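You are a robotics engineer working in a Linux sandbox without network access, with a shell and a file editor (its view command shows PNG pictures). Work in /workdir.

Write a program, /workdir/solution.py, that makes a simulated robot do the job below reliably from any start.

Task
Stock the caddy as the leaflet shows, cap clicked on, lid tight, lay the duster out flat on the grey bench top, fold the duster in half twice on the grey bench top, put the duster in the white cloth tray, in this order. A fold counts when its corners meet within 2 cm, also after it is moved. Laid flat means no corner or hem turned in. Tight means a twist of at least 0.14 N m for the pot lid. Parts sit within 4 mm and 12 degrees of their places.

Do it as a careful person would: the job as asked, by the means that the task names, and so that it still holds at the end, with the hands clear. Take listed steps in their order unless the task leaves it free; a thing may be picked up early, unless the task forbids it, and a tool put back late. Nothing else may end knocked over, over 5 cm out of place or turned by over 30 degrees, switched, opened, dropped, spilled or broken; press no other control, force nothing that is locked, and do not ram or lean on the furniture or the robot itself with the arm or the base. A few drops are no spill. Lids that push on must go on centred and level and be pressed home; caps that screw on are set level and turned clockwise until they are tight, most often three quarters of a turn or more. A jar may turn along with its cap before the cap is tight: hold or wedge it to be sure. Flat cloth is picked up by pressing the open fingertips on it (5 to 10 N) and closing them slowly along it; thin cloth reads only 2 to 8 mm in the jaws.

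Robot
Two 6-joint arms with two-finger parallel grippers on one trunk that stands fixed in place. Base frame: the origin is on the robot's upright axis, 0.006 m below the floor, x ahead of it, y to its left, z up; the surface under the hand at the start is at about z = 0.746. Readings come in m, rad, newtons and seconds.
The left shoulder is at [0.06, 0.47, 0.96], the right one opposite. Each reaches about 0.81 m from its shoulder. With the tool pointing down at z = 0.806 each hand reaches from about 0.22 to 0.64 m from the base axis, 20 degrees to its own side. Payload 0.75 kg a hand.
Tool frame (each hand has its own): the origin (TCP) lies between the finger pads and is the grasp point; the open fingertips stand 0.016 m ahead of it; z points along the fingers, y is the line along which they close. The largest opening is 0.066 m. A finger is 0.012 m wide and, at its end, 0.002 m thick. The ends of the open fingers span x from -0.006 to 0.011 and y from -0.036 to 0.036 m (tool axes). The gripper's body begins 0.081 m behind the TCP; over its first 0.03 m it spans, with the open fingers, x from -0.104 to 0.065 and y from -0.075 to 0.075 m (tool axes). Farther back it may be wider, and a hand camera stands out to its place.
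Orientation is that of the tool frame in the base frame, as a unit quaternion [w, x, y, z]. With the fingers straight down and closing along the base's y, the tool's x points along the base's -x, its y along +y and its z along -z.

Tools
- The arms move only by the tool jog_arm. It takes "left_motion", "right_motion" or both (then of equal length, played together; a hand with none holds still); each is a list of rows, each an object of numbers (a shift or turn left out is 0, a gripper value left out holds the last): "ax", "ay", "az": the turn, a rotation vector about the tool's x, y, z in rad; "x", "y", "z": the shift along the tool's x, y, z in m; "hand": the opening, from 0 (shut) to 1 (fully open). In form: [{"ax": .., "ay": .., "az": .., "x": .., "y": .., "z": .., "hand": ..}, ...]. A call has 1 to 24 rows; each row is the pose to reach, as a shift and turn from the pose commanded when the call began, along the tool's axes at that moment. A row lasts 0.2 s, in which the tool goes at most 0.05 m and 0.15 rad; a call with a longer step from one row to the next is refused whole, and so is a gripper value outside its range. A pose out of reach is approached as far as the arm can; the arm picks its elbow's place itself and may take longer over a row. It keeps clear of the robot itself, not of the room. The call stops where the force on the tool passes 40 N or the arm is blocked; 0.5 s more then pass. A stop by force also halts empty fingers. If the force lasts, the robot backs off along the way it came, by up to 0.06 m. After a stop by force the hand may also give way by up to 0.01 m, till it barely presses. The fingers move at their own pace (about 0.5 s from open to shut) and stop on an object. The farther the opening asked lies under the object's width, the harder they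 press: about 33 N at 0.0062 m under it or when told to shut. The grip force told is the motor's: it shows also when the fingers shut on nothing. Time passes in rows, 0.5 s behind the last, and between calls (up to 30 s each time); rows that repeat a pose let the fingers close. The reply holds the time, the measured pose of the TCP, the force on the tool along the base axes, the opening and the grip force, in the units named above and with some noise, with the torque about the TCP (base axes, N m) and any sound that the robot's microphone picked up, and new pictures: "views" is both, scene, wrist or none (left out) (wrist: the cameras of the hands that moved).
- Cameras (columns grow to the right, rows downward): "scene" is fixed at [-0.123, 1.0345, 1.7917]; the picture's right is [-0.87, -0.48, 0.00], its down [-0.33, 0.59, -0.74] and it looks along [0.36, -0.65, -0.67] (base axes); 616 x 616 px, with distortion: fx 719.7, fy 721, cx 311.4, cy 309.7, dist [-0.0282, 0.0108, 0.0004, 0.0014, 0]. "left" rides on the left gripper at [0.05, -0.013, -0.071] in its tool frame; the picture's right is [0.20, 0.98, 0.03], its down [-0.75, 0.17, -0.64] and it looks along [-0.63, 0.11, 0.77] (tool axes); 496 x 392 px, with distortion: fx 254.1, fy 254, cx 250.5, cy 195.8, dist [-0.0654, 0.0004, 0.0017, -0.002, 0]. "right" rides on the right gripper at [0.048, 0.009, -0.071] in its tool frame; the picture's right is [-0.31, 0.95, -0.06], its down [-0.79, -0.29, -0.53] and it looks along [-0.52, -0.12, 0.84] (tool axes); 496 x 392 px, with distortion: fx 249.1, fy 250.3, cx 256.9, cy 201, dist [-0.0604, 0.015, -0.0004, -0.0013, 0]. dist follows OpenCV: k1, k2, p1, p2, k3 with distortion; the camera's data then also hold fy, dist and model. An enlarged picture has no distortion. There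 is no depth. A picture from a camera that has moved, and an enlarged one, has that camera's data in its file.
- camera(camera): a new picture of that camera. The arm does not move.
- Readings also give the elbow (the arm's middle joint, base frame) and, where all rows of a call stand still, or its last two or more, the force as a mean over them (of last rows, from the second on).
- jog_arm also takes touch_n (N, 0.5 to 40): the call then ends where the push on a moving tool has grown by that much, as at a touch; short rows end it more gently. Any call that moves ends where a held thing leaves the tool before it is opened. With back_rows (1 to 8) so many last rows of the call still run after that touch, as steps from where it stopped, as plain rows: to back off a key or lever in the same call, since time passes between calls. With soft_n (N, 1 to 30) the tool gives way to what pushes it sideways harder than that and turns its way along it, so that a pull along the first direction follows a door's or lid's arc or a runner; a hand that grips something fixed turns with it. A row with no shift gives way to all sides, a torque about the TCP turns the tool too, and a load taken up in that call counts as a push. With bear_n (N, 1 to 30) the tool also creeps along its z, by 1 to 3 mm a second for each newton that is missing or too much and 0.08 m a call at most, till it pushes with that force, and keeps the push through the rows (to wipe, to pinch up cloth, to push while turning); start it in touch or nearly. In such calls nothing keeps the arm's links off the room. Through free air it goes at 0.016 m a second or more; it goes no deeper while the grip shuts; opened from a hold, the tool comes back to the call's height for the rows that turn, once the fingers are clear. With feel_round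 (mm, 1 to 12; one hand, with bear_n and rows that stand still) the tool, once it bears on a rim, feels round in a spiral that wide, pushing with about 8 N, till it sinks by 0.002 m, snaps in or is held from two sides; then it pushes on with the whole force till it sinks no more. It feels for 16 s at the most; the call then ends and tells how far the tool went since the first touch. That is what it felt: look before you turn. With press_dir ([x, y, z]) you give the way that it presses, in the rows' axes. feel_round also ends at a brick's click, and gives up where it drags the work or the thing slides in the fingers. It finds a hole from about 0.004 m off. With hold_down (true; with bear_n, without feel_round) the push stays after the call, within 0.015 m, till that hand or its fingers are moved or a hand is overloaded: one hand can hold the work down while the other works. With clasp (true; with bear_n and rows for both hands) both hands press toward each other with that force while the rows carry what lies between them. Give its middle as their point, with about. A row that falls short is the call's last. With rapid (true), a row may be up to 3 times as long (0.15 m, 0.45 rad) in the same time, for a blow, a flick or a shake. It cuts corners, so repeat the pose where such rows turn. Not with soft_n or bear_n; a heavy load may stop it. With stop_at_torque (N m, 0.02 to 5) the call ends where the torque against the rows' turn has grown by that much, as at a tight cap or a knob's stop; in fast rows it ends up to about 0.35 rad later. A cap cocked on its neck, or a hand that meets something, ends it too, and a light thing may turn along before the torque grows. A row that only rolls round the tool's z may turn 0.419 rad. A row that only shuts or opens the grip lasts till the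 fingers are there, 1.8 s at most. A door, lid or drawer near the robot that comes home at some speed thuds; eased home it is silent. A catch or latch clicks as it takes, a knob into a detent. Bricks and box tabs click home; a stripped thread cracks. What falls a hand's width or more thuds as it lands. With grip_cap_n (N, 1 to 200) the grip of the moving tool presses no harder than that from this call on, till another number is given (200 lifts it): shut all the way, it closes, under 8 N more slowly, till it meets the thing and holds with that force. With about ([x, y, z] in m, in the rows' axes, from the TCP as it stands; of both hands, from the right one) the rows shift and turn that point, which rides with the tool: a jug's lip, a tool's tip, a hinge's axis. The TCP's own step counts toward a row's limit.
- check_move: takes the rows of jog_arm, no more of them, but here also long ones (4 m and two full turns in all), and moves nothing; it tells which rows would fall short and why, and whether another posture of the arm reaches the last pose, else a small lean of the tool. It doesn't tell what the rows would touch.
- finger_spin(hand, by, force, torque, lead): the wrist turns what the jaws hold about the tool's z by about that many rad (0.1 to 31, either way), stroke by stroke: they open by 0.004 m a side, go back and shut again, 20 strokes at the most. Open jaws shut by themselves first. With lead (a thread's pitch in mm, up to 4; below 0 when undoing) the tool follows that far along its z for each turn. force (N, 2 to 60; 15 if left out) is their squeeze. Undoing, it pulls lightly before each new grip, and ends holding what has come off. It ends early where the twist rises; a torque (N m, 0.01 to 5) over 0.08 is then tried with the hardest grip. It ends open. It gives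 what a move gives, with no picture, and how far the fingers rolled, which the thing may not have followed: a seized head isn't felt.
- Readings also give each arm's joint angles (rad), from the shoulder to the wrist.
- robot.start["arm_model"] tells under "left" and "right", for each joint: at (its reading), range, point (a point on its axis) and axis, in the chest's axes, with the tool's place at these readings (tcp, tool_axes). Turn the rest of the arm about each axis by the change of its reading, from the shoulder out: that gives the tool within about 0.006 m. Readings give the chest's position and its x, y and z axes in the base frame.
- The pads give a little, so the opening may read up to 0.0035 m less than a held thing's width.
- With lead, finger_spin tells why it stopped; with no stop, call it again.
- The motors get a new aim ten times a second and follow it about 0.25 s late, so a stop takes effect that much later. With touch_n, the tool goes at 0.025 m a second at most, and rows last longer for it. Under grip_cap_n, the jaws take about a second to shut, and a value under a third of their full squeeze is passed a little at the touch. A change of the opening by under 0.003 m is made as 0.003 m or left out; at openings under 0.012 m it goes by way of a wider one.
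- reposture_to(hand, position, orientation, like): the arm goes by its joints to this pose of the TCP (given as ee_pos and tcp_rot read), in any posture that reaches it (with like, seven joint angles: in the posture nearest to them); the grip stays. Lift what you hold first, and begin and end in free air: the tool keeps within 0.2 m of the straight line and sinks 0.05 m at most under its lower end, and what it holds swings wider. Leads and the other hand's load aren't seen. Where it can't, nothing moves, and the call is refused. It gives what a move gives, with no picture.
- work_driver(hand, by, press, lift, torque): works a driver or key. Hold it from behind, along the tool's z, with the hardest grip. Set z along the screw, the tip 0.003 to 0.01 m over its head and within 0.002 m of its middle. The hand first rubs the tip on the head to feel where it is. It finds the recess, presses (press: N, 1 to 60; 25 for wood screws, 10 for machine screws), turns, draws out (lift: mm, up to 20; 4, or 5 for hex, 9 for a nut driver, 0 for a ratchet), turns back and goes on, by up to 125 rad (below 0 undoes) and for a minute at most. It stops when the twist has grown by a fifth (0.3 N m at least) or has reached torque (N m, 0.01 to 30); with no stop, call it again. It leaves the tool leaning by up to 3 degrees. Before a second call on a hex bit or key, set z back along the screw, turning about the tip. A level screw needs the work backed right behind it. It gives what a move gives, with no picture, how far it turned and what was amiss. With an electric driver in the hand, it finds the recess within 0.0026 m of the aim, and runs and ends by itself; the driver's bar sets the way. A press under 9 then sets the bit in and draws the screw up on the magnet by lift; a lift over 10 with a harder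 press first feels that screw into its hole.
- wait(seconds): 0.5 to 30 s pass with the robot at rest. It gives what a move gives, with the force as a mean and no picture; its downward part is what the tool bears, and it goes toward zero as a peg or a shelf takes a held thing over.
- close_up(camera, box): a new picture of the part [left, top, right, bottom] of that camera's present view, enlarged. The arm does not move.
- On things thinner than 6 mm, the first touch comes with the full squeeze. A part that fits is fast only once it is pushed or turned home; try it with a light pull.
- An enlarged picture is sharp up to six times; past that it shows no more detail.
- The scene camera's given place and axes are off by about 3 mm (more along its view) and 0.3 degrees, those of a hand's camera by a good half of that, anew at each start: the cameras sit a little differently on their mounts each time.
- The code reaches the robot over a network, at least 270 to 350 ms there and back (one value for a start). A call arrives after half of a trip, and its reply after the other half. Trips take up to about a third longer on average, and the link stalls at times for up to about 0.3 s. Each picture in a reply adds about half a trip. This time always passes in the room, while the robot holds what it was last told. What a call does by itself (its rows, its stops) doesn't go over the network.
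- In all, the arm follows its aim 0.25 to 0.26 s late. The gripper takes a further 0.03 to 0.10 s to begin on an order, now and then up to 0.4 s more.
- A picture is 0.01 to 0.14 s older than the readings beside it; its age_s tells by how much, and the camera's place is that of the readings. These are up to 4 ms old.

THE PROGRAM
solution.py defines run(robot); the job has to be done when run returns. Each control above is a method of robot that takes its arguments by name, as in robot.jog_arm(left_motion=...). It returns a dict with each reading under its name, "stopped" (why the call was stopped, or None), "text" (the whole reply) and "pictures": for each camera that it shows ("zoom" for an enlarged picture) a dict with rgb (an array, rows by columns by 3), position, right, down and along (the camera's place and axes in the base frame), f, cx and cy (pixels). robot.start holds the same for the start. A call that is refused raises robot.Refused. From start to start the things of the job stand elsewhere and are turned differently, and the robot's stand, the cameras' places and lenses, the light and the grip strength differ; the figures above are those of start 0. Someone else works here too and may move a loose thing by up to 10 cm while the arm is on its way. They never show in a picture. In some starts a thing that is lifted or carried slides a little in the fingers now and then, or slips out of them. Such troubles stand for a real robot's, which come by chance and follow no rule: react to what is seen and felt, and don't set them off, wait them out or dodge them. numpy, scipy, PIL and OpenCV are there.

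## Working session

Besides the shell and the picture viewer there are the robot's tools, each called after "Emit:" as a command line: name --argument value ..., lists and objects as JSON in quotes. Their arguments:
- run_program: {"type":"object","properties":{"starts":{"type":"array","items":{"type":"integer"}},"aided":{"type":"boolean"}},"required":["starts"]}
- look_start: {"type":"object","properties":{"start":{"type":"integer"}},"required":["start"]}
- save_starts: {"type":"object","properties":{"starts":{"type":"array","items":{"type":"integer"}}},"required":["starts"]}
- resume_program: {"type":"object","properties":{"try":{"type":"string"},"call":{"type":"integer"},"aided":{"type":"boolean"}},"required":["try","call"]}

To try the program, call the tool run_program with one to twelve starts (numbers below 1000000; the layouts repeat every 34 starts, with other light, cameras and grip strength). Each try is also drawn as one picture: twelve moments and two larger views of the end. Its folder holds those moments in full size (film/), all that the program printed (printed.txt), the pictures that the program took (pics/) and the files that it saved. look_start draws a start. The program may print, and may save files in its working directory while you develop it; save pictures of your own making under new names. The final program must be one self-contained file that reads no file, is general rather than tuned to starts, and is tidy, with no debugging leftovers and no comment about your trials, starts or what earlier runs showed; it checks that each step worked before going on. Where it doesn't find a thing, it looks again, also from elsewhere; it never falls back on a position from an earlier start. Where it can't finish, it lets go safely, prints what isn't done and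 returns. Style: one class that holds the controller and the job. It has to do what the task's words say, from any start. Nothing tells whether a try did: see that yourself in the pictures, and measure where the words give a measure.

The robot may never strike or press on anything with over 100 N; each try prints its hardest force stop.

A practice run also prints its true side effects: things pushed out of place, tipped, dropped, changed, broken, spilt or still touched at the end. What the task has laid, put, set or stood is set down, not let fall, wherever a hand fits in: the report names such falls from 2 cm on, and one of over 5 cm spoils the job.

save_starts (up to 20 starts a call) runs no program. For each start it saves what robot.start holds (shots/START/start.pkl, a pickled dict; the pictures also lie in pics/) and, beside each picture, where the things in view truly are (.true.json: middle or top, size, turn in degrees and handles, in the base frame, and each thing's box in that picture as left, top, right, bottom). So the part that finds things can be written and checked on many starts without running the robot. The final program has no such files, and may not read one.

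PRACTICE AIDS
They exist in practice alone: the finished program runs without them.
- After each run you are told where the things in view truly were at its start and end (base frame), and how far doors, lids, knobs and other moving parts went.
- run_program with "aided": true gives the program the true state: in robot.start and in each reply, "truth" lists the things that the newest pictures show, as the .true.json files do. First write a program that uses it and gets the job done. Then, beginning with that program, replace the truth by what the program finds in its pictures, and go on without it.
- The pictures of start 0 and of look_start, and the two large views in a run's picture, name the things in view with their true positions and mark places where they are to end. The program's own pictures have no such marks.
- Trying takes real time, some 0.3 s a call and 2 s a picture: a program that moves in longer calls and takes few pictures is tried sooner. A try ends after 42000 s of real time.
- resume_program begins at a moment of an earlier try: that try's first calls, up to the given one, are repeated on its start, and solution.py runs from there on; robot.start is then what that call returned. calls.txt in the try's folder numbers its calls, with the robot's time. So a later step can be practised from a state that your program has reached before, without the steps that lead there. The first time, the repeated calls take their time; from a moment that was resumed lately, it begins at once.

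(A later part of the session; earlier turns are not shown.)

View /workdir/tmp/o.png

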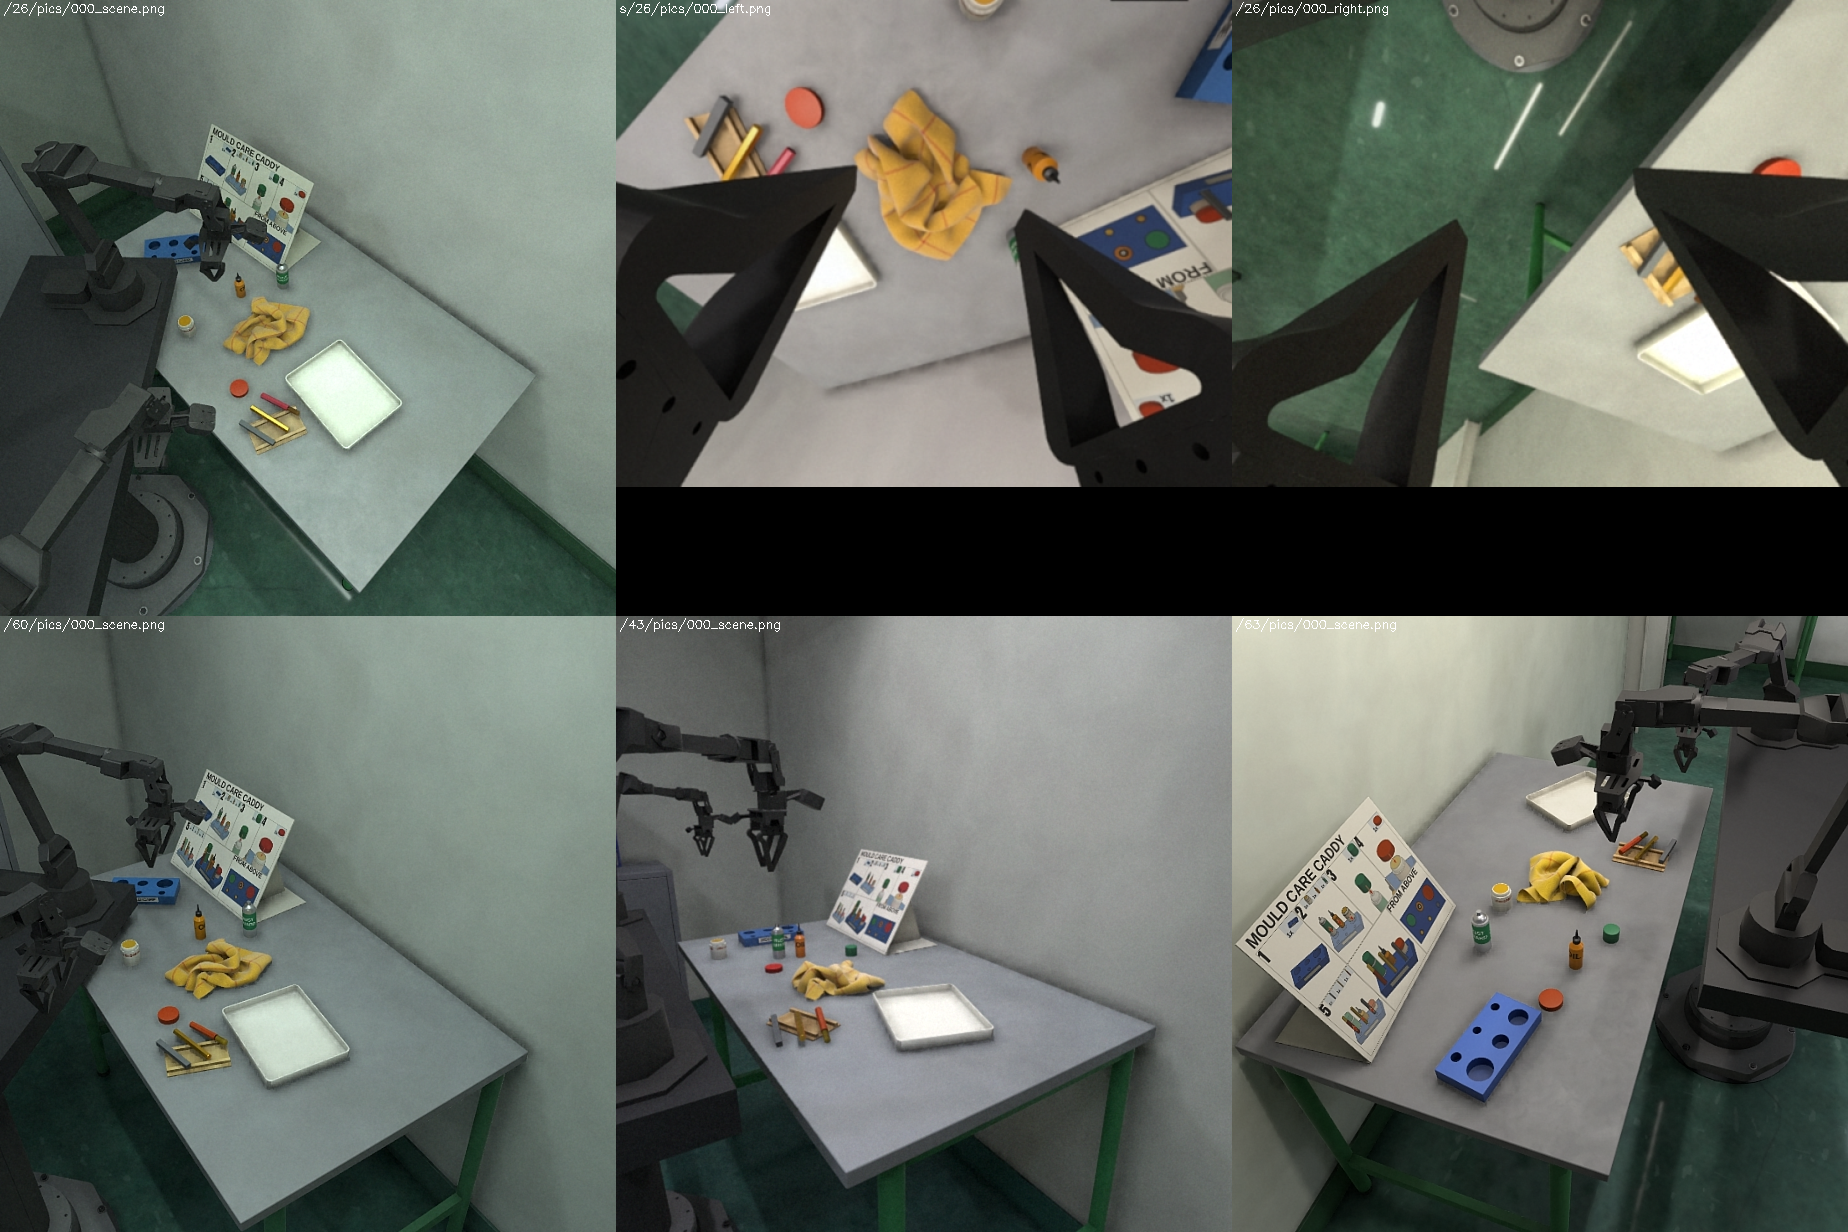

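```bash
cd /workdir && wc -l src/*.py && cat src/10_head.py
```

```text
   291 src/10_head.py
   455 src/20_vision.py
   193 src/30_control.py
    87 src/35_plan.py
   234 src/40_look.py
   187 src/50_find.py
   529 src/60_stock.py
   738 src/70_cloth.py
    78 src/90_job.py
  2792 total
"""Stock the mould care caddy, then spread, fold and put away the duster.

All lengths are in metres and all poses are 4 x 4 matrices.  The work frame is
the base frame as the scene camera sees it; both arms are calibrated into it by
looking at the caddy, whose shape is known.
"""
import functools
import itertools

import cv2
import numpy as np
from scipy import ndimage
from scipy.optimize import least_squares

EX, EY, UP = np.eye(3)
HANDS = ("left", "right")
OTHER = {"left": "right", "right": "left"}

# The arms.  The left one counts its three rolling joints the other way round.
SENSE = {"left": -1.0, "right": 1.0}
SHOULDER = {"left": np.array([0.06, 0.47, 0.96]), "right": np.array([0.06, -0.47, 0.96])}
UPPER_ARM, FOREARM, HAND_LENGTH, ELBOW_SET = 0.30586, 0.3, 0.19975, 0.19595
JOINTS = [0, 1, 3, 4, 5, 6]
JOINT_LOW = np.array([-2.2, -1.2, 0.5, -2.85, 0.22, -2.85])
JOINT_HIGH = np.array([2.2, 1.14, 2.72, 2.85, 2.0, 2.85])
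SWEEP_RANGE = np.array([[-2.2, -1.2, 0.6, -2.92, 0.15, -2.92], [2.2, 1.18, 2.79, 2.92, 2.03, 2.92]])
JOINT_SPARE = np.array([0.5, 0.075, 0.15, 0.18, 0.15, 0.18])
FRICTION_LAG = np.array([0.0025, 0.012, 0.0075, 0.005, 0.004, 0.0035])
GRAVITY_LAG = np.array([0.0, 0.01, 0.008, 0.0, 0.003, 0.0])
STIFFNESS = np.array([150.0, 265.0, 227.0, 78.0, 37.0, 10.0])
PLATFORM_EDGE, PLATFORM_TOP = 0.172, 0.885
OPENING = 0.066
TIP = 0.016
TIPS = np.array([0.003, 0.0, TIP])
PADS = np.array([0.003, 0.0, 0.01])

# The things.  Each has its origin in the middle of its foot and z along its axis.
BENCH_HEIGHT = 0.74
BENCH_SIZE = (1.18, 0.68)
TRAY_SIZE, TRAY_FLOOR = (0.24, 0.19, 0.025), 0.004
DUSTER_SIZE = np.array([0.272, 0.354, 0.0])
HEM_INSET = 0.03
ANY_WAY = np.array([[np.cos(angle), np.sin(angle), 0.0] for angle in np.arange(6) * np.pi / 6])
SIDE_DEPTH = {"left": 0.022, "right": 0.016}
# The duster's rim with no, one and two folds: its least and most length and width, and its deepest dent.
FOLDED = [((0.343, 0.261), (0.374, 0.292), 0.013), ((0.338, 0.118), (0.37, 0.147), 0.018), ((0.16, 0.122), (0.19, 0.156), 0.018)]
REST_SIZE = (0.08, 0.13, 0.012)
REST_PLATE, REST_RAIL, RAIL_AT = (0.08, 0.13, 0.004), (0.008, 0.13, 0.012), 0.028
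LEAFLET_WIDTH = 0.42
LEAFLET_RISE = np.array([0.0, 0.146, 0.267])
CADDY_SIZE = (0.19, 0.096, 0.03)
BOXES = {"caddy": CADDY_SIZE, "tray": TRAY_SIZE, "rest": REST_SIZE, "duster": (0.19, 0.19, 0.055)}
HOLES = {"pot": (0.058, 0.018, 0.023), "oil": (-0.005, 0.018, 0.01485),
         "can": (-0.064, 0.018, 0.01835), "stone": (0.058, -0.031, 0.00935),
         "rod": (-0.005, -0.031, 0.00785), "brush": (-0.064, -0.031, 0.00835)}
RADIUS = {"can": 0.0175, "oil": 0.014, "pot": 0.022, "cap": 0.0175, "lid": 0.0235,
          "brush": 0.007, "rod": 0.006, "stone": 0.006}
HEIGHT = {"can": 0.101, "oil": 0.1, "pot": 0.052, "cap": 0.027, "lid": 0.0125,
          "brush": 0.112, "rod": 0.11, "stone": 0.1}
GRIP_AT = {"can": 0.064, "oil": 0.046, "pot": 0.037, "cap": 0.014, "lid": 0.009,
           "brush": 0.072, "rod": 0.086, "stone": 0.078}
TOW_AT = {"can": 0.054, "lid": 0.006}
LOW_GRIP_AT = {"brush": 0.038, "rod": 0.048, "stone": 0.042}
# The parts in the leaflet's order: their hole, and the heights of their foot when it
# is home, when it meets the rim and when it is clear of what it goes into or onto.
SEATS = {"can": ("can", 0.007, 0.03, 0.03), "oil": ("oil", 0.007, 0.03, 0.03),
         "pot": ("pot", 0.007, 0.03, 0.03), "cap": ("can", 0.087, 0.094, 0.108),
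         "lid": ("pot", 0.0535, 0.059, 0.059), "brush": ("brush", 0.007, 0.03, 0.03),
         "rod": ("rod", 0.007, 0.03, 0.03), "stone": ("stone", 0.007, 0.03, 0.03)}
STANDING = ("leaflet", "duster", "tray", "rest", "lid", "cap", "can", "oil", "pot")
LEANS = (0.0, 0.2, -0.2, 0.35, -0.4, 0.5, 0.65, 0.8, 0.95)
# Coloured bands: radius, from, to, colour, whether the lower and the upper face have it too.
BANDS = {"can": [(0.0176, 0.025, 0.074, "green", False, False), (0.005, 0.101, 0.101, "any", False, True)],
         "oil": [(0.014, 0.001, 0.058, "orange", True, True)],
         "pot": [(0.017, 0.052, 0.052, "yellow", False, True)],
         "cap": [(0.0175, 0.0, 0.0265, "green", True, True)],
         "lid": [(0.0235, 0.0, 0.012, "red", True, True)]}
# The bars: number of sides, length of the sided part, its colour.
BARS = {"brush": (8, 0.08, "red"), "rod": (6, 0.11, "brass"), "stone": (4, 0.1, "slate")}
NOZZLE = [(0.0078, 0.069, 0.078, "black", True, True), (0.0017, 0.088, 0.1, "black", False, True)]
POT_WALL = [(0.0216, 0.001, 0.036, "any", True, False)]
BRISTLES = [(0.0062, 0.086, 0.112, "brass", False, True)]
# Colours after white balance: hue and its tolerance in degrees, least saturation.
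HUES = {"blue": (216, 26, 0.28), "green": (136, 32, 0.2), "red": (1, 22, 0.33),
        "orange": (28, 19, 0.38), "yellow": (42, 21, 0.3), "wood": (34, 24, 0.2), "brass": (42, 21, 0.56),
        "cloth": (38, 30, 0.3)}
LOOK_ALIKES = (("can", "cap"), ("oil", "pot", "rest", "rod"), ("pot", "duster"), ("lid", "brush"))


# ---------------------------------------------------------------- geometry

def unit(v):
    v = np.asarray(v, float)
    return v / (np.linalg.norm(v, axis=-1, keepdims=True) + 1e-12)


def length(v):
    return np.linalg.norm(v, axis=-1)


def flat(v):
    return np.asarray(v) * [1.0, 1.0, 0.0]


def bearing(v):
    return np.arctan2(v[1], v[0])


def heading(angle):
    return np.stack([np.cos(angle), np.sin(angle), np.zeros_like(angle, float)], -1)


def wrap(angle):
    return (angle + np.pi) % (2 * np.pi) - np.pi


def ramp(value, start, end):
    return np.clip((value - start) / (end - start), 0.0, 1.0)


def turn(vector):
    return cv2.Rodrigues(np.array(vector, float))[0]


def turn_vector(rotation):
    axis = (rotation - rotation.T)[[2, 0, 1], [1, 2, 0]] / 2
    cosine = (np.trace(rotation) - 1) / 2
    if cosine < -0.9:
        return cv2.Rodrigues(np.array(rotation))[0].ravel()
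    return unit(axis) * np.arctan2(length(axis), cosine) if length(axis) > 1e-4 else axis


def about_z(angle):
    c, s = np.cos(angle), np.sin(angle)
    return np.array([[c, -s, 0.0], [s, c, 0.0], [0.0, 0.0, 1.0]])


def about_y(angle):
    c, s = np.cos(angle), np.sin(angle)
    return np.array([[c, 0.0, s], [0.0, 1.0, 0.0], [-s, 0.0, c]])


def swing(start, end):
    """The shortest rotation that takes one direction to another."""
    axis = np.cross(unit(start), unit(end))
    return turn(unit(axis) * np.arctan2(length(axis), unit(start) @ unit(end)))


def pose(rotation, place):
    result = np.eye(4)
    result[:3, :3], result[:3, 3] = rotation, place
    return result


def inverse(frame):
    return pose(frame[:3, :3].T, -frame[:3, 3] @ frame[:3, :3])


def carry(frame, points):
    return np.asarray(points) @ frame[:3, :3].T + frame[:3, 3]


def shifted(frame, by):
    return pose(frame[:3, :3], frame[:3, 3] + by)


def hinge(rotation, pivot):
    return pose(rotation, pivot - rotation @ pivot)


def nudge(six):
    return pose(turn(six[:3]), six[3:6])


def six_of(frame):
    return np.r_[turn_vector(frame[:3, :3]), frame[:3, 3]]


def between(start, end, part):
    return start @ nudge(part * six_of(inverse(start) @ end))


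def pointing_down(yaw, lean=0.0, toward=None):
    """A tool orientation: the camera faces along yaw, the fingers lean toward a bearing."""
    side = np.cross(heading(yaw if toward is None else toward), UP)
    return turn(lean * side) @ about_z(yaw) @ np.diag([-1.0, 1.0, -1.0])


def box_corners(size):
    """The corners of a box that stands on the origin, the upper four first, clockwise."""
    signs = [(1, 1), (1, -1), (-1, -1), (-1, 1)]
    return np.array([[x / 2, y / 2, z] for z in (1, 0) for x, y in signs]) * size


def segment_gap(points, start, end):
    along = end - start
    part = np.clip(((points - start) * along).sum(-1) / ((along ** 2).sum(-1) + 1e-12), 0, 1)
    return length(points - start - part[..., None] * along)


def arm_frames(hand, q):
    """The elbow's place and the tool's pose at these joint angles."""
    sense = SENSE[hand]
    waist = about_z(sense * q[0])
    forearm = waist @ about_y(q[1] + q[2])
    tool = forearm @ about_z(sense * q[3]) @ about_y(q[4]) @ about_z(sense * q[5])
    elbow = SHOULDER[hand] + UPPER_ARM * waist @ about_y(q[1] + ELBOW_SET)[:, 2]
    return elbow, pose(tool, elbow + FOREARM * forearm[:, 2] + HAND_LENGTH * tool[:, 2])


def forward(hand, q):
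    return arm_frames(hand, q)[1]


def backward(hand, tool):
    """Joint angles for a tool pose, elbow up; out of reach the arm comes out straight."""
    sense = SENSE[hand]
    wrist = tool[:3, 3] - HAND_LENGTH * tool[:3, 2] - SHOULDER[hand]
    cosine = (wrist @ wrist - UPPER_ARM ** 2 - FOREARM ** 2) / (2 * UPPER_ARM * FOREARM)
    bend = np.arccos(min(max(cosine, -1.0), 1.0))
    rise = (np.arctan2(np.hypot(wrist[0], wrist[1]), wrist[2])
            - np.arctan2(FOREARM * np.sin(bend), UPPER_ARM + FOREARM * np.cos(bend)))
    rest = (about_z(bearing(wrist)) @ about_y(rise + bend)).T @ tool[:3, :3]
    return np.array([sense * bearing(wrist), rise - ELBOW_SET, bend + ELBOW_SET,
                     sense * bearing(rest[:, 2]), np.arccos(min(max(rest[2, 2], -1.0), 1.0)),
                     sense * np.arctan2(rest[2, 1], -rest[2, 0])])


def joint_rates(hand, q, point=(0.0, 0.0, 0.0)):
    """How the tool turns, and a point that rides with it moves, with each joint."""
    here = forward(hand, q)
    moved = [forward(hand, q + 1e-5 * step) for step in np.eye(6)]
    return np.array([np.r_[turn_vector(tool[:3, :3] @ here[:3, :3].T), carry(tool, point) - carry(here, point)]
                     for tool in moved]).T / 1e-5


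def joint_room(q):
    """How far a posture stays inside the range that the arm works well in."""
    return min((q - JOINT_LOW).min(), (JOINT_HIGH - q).min())


@functools.lru_cache(maxsize=None)
def hand_points(width):
    """Points on the hand's surface, in tool axes, at this opening."""
    sections = np.array([(-0.06, -0.026, 0.027, 0.007, 0.028), (-0.04, -0.026, 0.027, 0.007, 0.026),
                         (-0.02, -0.017, 0.016, 0.004, 0.019), (-0.003, -0.009, 0.012, 0.0, 0.01),
                         (0.007, -0.005, 0.01, 0.0, 0.005), (TIP, 0.0, 0.007, 0.0, 0.002)])
    half = []
    for z in np.arange(TIP, -0.06, -0.0065):
        back, front, inner, outer = (np.interp(z, sections[:, 0], column) for column in sections.T[1:])
        half += [(x, width / 2 + outer, z) for x in np.linspace(back, front, int((front - back) / 0.008) + 2)]
        half += [(x, width / 2 + y, z) for x in (back, front) for y in (inner, (inner + outer) / 2)]
    half += itertools.product((-0.022, 0.0, 0.022), (0.0, 0.025, 0.05, 0.076), (-0.073, -0.098))
    half += itertools.product((0.045, 0.064), (0.0, 0.027), (-0.072, -0.09))
    half += [(x, y, z) for y in (0.0, 0.025) for x, z in
             [(-0.04, -0.086), (-0.07, -0.112), (-0.09, -0.103), (-0.106, -0.096), (-0.116, -0.118),
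              (-0.075, -0.137), (-0.035, -0.17), (0.03, -0.17)]]
    return np.vstack([half, np.array(half) * [1, -1, 1]])


def grip_of(along, lean, ahead=0.0):
    """The pose in the tool's frame of a thing that is held so far from its foot, at this lean."""
    rotation = about_y(lean) @ np.diag([-1.0, 1.0, -1.0])
    return pose(rotation, PADS + ahead * UP - along * rotation[:, 2])


def body_points(name):
    """Points on the surface of a round thing."""
    ring = RADIUS[name] * heading(np.arange(8) * np.pi / 4)
    return np.vstack([ring + part * HEIGHT[name] * UP for part in (0.0, 0.25, 0.5, 0.75, 1.0)])


def distance_to(name, frame, points):
    """How far points are from a thing; below zero inside it."""
    x, y, z = carry(inverse(frame), points).T
    if name in RADIUS:
        radius = RADIUS[name] + 0.001 * (name in BARS)
        if name == "oil":
            radius = np.interp(z, (0.06, 0.072, 0.081, 0.084), (radius, 0.009, 0.009, 0.005))
        gaps = [np.hypot(x, y) - radius, z - HEIGHT[name], -z]
    elif name == "leaflet":
        slope = unit(LEAFLET_RISE)
        gaps = [np.abs(x) - LEAFLET_WIDTH / 2, z * slope[1] - y * slope[2] - 0.005, z - LEAFLET_RISE[2]]
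    else:
        size = BOXES[name]
        gaps = [np.abs(x) - size[0] / 2, np.abs(y) - size[1] / 2, z - size[2]]
        if name == "rest":
            gaps[2] = np.clip(np.abs(np.abs(x) - RAIL_AT) - REST_RAIL[0] / 2, gaps[2], z - REST_PLATE[2])
        elif name == "tray":
            gaps[2] = np.clip(-np.maximum(*gaps[:2]) - 0.004, gaps[2], z - 0.004)
    return np.linalg.norm(np.maximum(gaps, 0), axis=0) + np.minimum(np.max(gaps, 0), 0)
```

```bash
cd /workdir && cat src/30_control.py src/35_plan.py
```

```text
class Job:
    """The controller of both arms and the job that they do."""

    def __init__(self, robot):
        self.robot = robot
        self.now = dict(robot.start)
        pictures = robot.start["pictures"]
        self.wide = dict(pictures)
        self.grey = {kind: np.full(3, 155.0) for kind in itertools.product(pictures, (False, True))}
        self.scene_frame = camera_pose(pictures["scene"])
        self.q = {hand: self.read_joints(hand) for hand in HANDS}
        self.aim = {hand: self.q[hand] - GRAVITY_LAG for hand in HANDS}
        self.going = {hand: np.zeros(6) for hand in HANDS}
        self.sag = {hand: GRAVITY_LAG for hand in HANDS}
        self.stand = {hand: np.eye(4) for hand in HANDS}
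        self.zero = {hand: np.zeros(6) for hand in HANDS}
        self.mount = {hand: inverse(self.tool(hand)) @ camera_pose(pictures[hand]) for hand in HANDS}
        self.told_mount = dict(self.mount)
        self.level = BENCH_HEIGHT
        self.bench = None
        self.place = {}
        self.seated = []
        self.held = {hand: None for hand in HANDS}
        self.lost = {}
        self.mishaps = 0
        self.clicked = False
        self.lid_turn = 0.0
        self.stocker = "left"
        self.site = None
        self.hem = None
        self.folds = 0
        self.hangs = 0
        self.pulls = 0
        self.turned_over = False
        self.smoothed = []
        self.random = np.random.default_rng(0)

    # ------------------------------------------------------------ readings

    def call(self, control, **arguments):
        reply = getattr(self.robot, control)(**arguments)
        self.now.update(reply)
        self.clicked |= any("heard" in line and ("snap" in line or "click" in line) for line in reply["text"].splitlines())
        for hand in HANDS:
            if hand + "_ee_pos" in reply:
                self.q[hand] = self.read_joints(hand)
        return reply

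    def read_joints(self, hand):
        """The joint readings, sharpened by the tool's position, which is told more finely."""
        q = np.array(self.now[hand + "_joint angles"])[JOINTS]
        rates = joint_rates(hand, q)[3:]
        miss = np.array(self.now[hand + "_ee_pos"]) - forward(hand, q)[:3, 3]
        return q + rates.T @ np.linalg.solve(rates @ rates.T + 0.1 * np.eye(3), miss)

    @staticmethod
    def sharpen(hand, q, tool):
        """The joint readings near q that give this reading of the tool's pose."""
        weights = np.repeat([0.3, 1.0], 3)
        here = inverse(forward(hand, q))
        rates = np.array([six_of(here @ forward(hand, q + 1e-5 * step)) for step in np.eye(6)]) * weights / 1e-5
        return q + np.linalg.solve(rates @ rates.T + 1e-4 * np.eye(6), rates @ (six_of(here @ tool) * weights))

    def tool(self, hand, q=None):
        """Where the tool truly is, now or at these joint readings."""
        return self.stand[hand] @ forward(hand, (self.q[hand] if q is None else q) + self.zero[hand])

    def posture(self, hand, tool):
        """The joint readings at which the tool truly has this pose."""
        return backward(hand, inverse(self.stand[hand]) @ tool) - self.zero[hand]

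    def width(self, hand):
        return self.now[hand + "_grip_width"]

    def force(self, hand):
        return np.array(self.now[hand + "_wrist_force"])

    # ------------------------------------------------------------ motion

    def lead(self, hand, path):
        """Aims that run ahead of a joint path by what gravity and friction will hold each joint back."""
        anchor, aims = self.q[hand], []
        for q in path:
            moved = ((q - anchor) * self.going[hand] > 0) | (np.abs(q - anchor) > 0.35 * FRICTION_LAG)
            self.going[hand] = np.where(moved, np.sign(q - anchor), self.going[hand])
            anchor = np.where(moved, q, anchor)
            aims.append(q - self.sag[hand] + self.going[hand] * FRICTION_LAG)
        return np.array(aims)

    def strain(self, hand, q, force):
        """How far the aims must lie beyond a posture for the fingers to push straight down."""
        return -force * joint_rates(hand, q + self.zero[hand], PADS)[5] / STIFFNESS

    def play(self, aims, widths=None, **options):
        """Send joint aims for one or both arms as rows; gives the last reply."""
        aims = {hand: np.clip(path, JOINT_LOW - JOINT_SPARE, JOINT_HIGH + JOINT_SPARE) for hand, path in aims.items()}
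        count = max(len(path) for path in aims.values())
        frames = {hand: [forward(hand, q) for q in [self.aim[hand], *path] + [path[-1]] * (count - len(path))]
                  for hand, path in aims.items()}
        rows = {hand: [] for hand in aims}
        for i in range(count):
            steps = [six_of(inverse(path[i]) @ path[i + 1]) for path in frames.values()]
            pieces = int(max(max(length(step[:3]) / 0.148, length(step[3:]) / 0.049) for step in steps)) + 1
            for hand, path in frames.items():
                opening = (widths or {}).get(hand)
                opening = opening if opening is None else np.broadcast_to(opening, count)[i]
                rows[hand] += [(between(path[i], path[i + 1], (k + 1) / pieces), opening) for k in range(pieces)]
        origin = {hand: path[0] for hand, path in frames.items()}
        total = len(next(iter(rows.values())))
        for chunk in np.array_split(np.arange(total), -(-total // 24)):
            motions = {}
            for hand in aims:
                motions[hand + "_motion"] = [self.row(inverse(origin[hand]) @ rows[hand][i][0], rows[hand][i][1])
                                             for i in chunk]
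                origin[hand] = rows[hand][chunk[-1]][0]
            reply = self.call("jog_arm", **motions, **options)
            reply["whole"] = not reply["stopped"] and "out of reach" not in reply["text"]
            if not reply["whole"]:
                break
        for hand, path in aims.items():
            self.aim[hand] = np.array(path[-1])
            if not reply["whole"]:
                self.aim[hand], self.sag[hand], self.going[hand] = self.q[hand], GRAVITY_LAG, np.zeros(6)
        return reply

    @staticmethod
    def row(step, opening=None):
        row = dict(zip(("ax", "ay", "az", "x", "y", "z"), map(float, six_of(step))))
        if opening is not None:
            row["hand"] = float(np.clip(opening / OPENING, 0, 1))
        return row

    def follow(self, paths, widths=None, touching=False):
        """Move one or both arms along joint paths; in free air, learn how far they sag."""
        if any(q[1] > JOINT_HIGH[1] + 0.1 or q[2] < JOINT_LOW[2] - 0.2 for path in paths.values() for q in path):
            raise RuntimeError("a way leads out of reach")
        reply = self.play({hand: self.lead(hand, path) for hand, path in paths.items()}, widths)
        if reply["stopped"]:
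            raise RuntimeError(reply["stopped"])
        if reply["whole"] and not touching:
            for hand in paths:
                sag = self.q[hand] - self.aim[hand] + self.going[hand] * FRICTION_LAG
                self.sag[hand] = sag - 0.5 * np.clip(sag - self.sag[hand], -0.005, 0.005)
                if (np.abs(sag - GRAVITY_LAG) > 0.025 + 2 * GRAVITY_LAG).any():
                    self.note('RESYNC', hand, sag * 1000)  #D
                    self.aim[hand], self.sag[hand] = self.aim[hand] + sag - GRAVITY_LAG, GRAVITY_LAG

    @staticmethod
    def eased(rows):
        """The parts of a way that its rows reach, with a soft start and end."""
        steps = np.r_[0.5, np.ones(max(0, int(np.ceil(rows - 1.25)))), 0.55, 0.2]
        return np.cumsum(steps) / steps.sum()

    def joint_path(self, hand, start, end, step=0.045):
        frames = [forward(hand, q) for q in np.linspace(start, end, 7)]
        moves = np.array([six_of(inverse(a) @ b) for a, b in zip(frames, frames[1:])])
        rows = max(6 * length(moves[:, :3]).max() / 0.14, 6 * length(moves[:, 3:]).max() / step,
                   np.abs(end - start).max() / 0.25)
        return [start + part * (end - start) for part in self.eased(rows)]

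    def straight_path(self, hand, start, end, step=0.02):
        move = six_of(inverse(start) @ end)
        rows = max(length(move[:3]) / 0.12, length(move[3:]) / step)
        return [self.posture(hand, between(start, end, part)) for part in self.eased(rows)]

    def slide(self, hand, goal, step=0.02, width=None, touching=False):
        self.follow({hand: self.straight_path(hand, self.tool(hand), goal, step)}, {hand: width}, touching)

    def approach(self, hand, goal, gaps, way=-UP):
        """Near a pose by stages, so that the arm learns its lag without turning back."""
        for gap in gaps:
            self.slide(hand, shifted(goal, -gap * way), 0.012)
            miss = goal[:3, 3] - gap * way - self.tool(hand)[:3, 3]
            if length(miss) > 0.018 or (miss @ way > 0.005 and -self.force(hand) @ way > 8):
                raise RuntimeError("something is in the hand's way")

    def set_jaws(self, hand, width):
        return self.play({hand: [self.aim[hand]]}, {hand: width})

    def stir(self, hand, radius):
        """Swing the fingertips once round by the wrist alone."""
        tool = forward(hand, self.aim[hand])
        wrist = carry(tool, -HAND_LENGTH * UP)
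        swings = radius / (HAND_LENGTH + 0.03) * heading(np.arange(10) * 0.7 + 900 * radius)
        self.play({hand: [backward(hand, hinge(turn(way), wrist) @ tool) for way in swings] + [self.aim[hand]]})

    def push(self, hand, force):
        """Push straight down for a moment."""
        aim, strain = self.aim[hand], self.strain(hand, self.q[hand], force)
        parts = np.r_[np.linspace(0, 1, int(force / 3) + 2)[1:], 1, 1, 0.5, 0]
        self.play({hand: aim + np.outer(parts, strain)})


    # ------------------------------------------------------------ keeping clear

    def clearance(self, hand, q, width=OPENING, skip=(), load=None):
        """How near an arm and its load come to the robot's platform, the bench and the things on it."""
        tool = self.tool(hand, q)
        points = carry(tool, hand_points(width))
        told = np.vstack([points, carry(forward(hand, q), hand_points(width))])
        platform = np.maximum(told[:, 0] - PLATFORM_EDGE, told[:, 2] - PLATFORM_TOP).min()
        load = load or self.held[hand]
        if load:
            points = np.vstack([points, carry(tool @ load[1], body_points(load[0]))])
            skip = (*skip, load[0])
        forearm = self.arm_spine(hand, q)[8:14]
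        girth = np.r_[np.zeros(len(points)), np.full(len(forearm), 0.04)]
        points = np.vstack([points, forearm[:, :3]])
        gaps = [distance_to(name, frame, points) for name, frame in self.place.items() if name not in skip]
        if "bench" not in skip:
            gaps.append(points[:, 2] - self.level)
        return min((np.min(gaps, 0) - girth).min(), platform)

    def arm_gap(self, postures):
        left, right = (self.arm_spine(hand, postures[hand]) for hand in HANDS)
        return (length(left[:, None, :3] - right[:, :3]) - left[:, 3:] - right[:, 3]).min()

    def route(self, hand, goal):
        """A joint path to a posture: straight if that is clear, else by way of raised ones."""
        start = self.q[hand]
        wanted = min(0.04, 0.8 * self.clearance(hand, start), 0.8 * self.clearance(hand, goal))

        def raised(q, height, drawn):
            tool = self.tool(hand, q)
            back = unit(flat(SHOULDER[hand] - tool[:3, 3])) * drawn
            lifted = shifted(tool, max(0.0, self.level + height - tool[2, 3]) * UP + back)
            return np.clip(self.posture(hand, lifted), JOINT_LOW, JOINT_HIGH)

        detours = [[]] + [[raised(start, height, 0.0), raised((start + goal) / 2, height, drawn),
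                           raised(goal, height, 0.0)] for drawn in (0.0, 0.12) for height in (0.2, 0.28, 0.36)]
        options = []
        for detour in detours:
            stops = [start, *detour, goal]
            path = [q for a, b in zip(stops, stops[1:]) if np.abs(a - b).max() > 0.003
                    for q in self.joint_path(hand, a, b)] or [goal]
            options.append((min(self.clearance(hand, q) for q in path), path))
            if options[-1][0] >= wanted:
                break
        return max(options, key=lambda option: option[0])[1]

    def make_room(self, hand, postures, watch=None):
        """Take the other arm away if it is near these postures or hides the points to watch."""
        other = OTHER[hand]
        near = min(self.arm_gap({hand: q, other: self.q[other]}) for q in postures) < 0.04
        if near or (watch is not None and self.hidden(other, self.q[other], watch) > 0):
            spines = np.vstack([self.arm_spine(hand, q)[:, :3] for q in postures])
            self.follow({other: self.route(other, self.resting_posture(other, watch, spines))})

    def travel(self, hand, goal, width=None):
        path = self.route(hand, goal)
        self.make_room(hand, path)
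        self.follow({hand: path}, {hand: width})

    def park(self, points):
        """Take both arms out of the scene camera's way to some points."""
        self.go({hand: self.resting_posture(hand, points) for hand in HANDS})

    def go(self, goals):
        """Take both arms to some postures at once, and open the empty hands."""
        paths = {hand: self.route(hand, q) for hand, q in goals.items() if np.abs(q - self.q[hand]).max() > 0.05}
        if paths:
            self.follow(paths, {hand: OPENING for hand in paths if not self.held[hand]})

    def within_reach(self, hand, rotation, tips, level_jaws=False):
        """The pose with the fingertips at a place, leaned outward as far as the arm needs it."""
        tool = pose(rotation, tips - rotation @ TIPS)
        axis = np.cross(unit(flat(tips - SHOULDER[hand])), UP)
        if level_jaws:
            axis = rotation[:, 1] * np.sign(rotation[:, 1] @ axis)

        def strained(lean):
            q = self.posture(hand, hinge(turn(axis * lean), tips) @ tool)
            return q[1] > JOINT_HIGH[1] - 0.02 or q[2] < 0.68 or q[4] > 1.85

        lean = 0.0
        if strained(lean):
            for step in 0.6 * 0.5 ** np.arange(9):
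                lean += step * strained(lean + step)
        return hinge(turn(axis * lean), tips) @ tool
```

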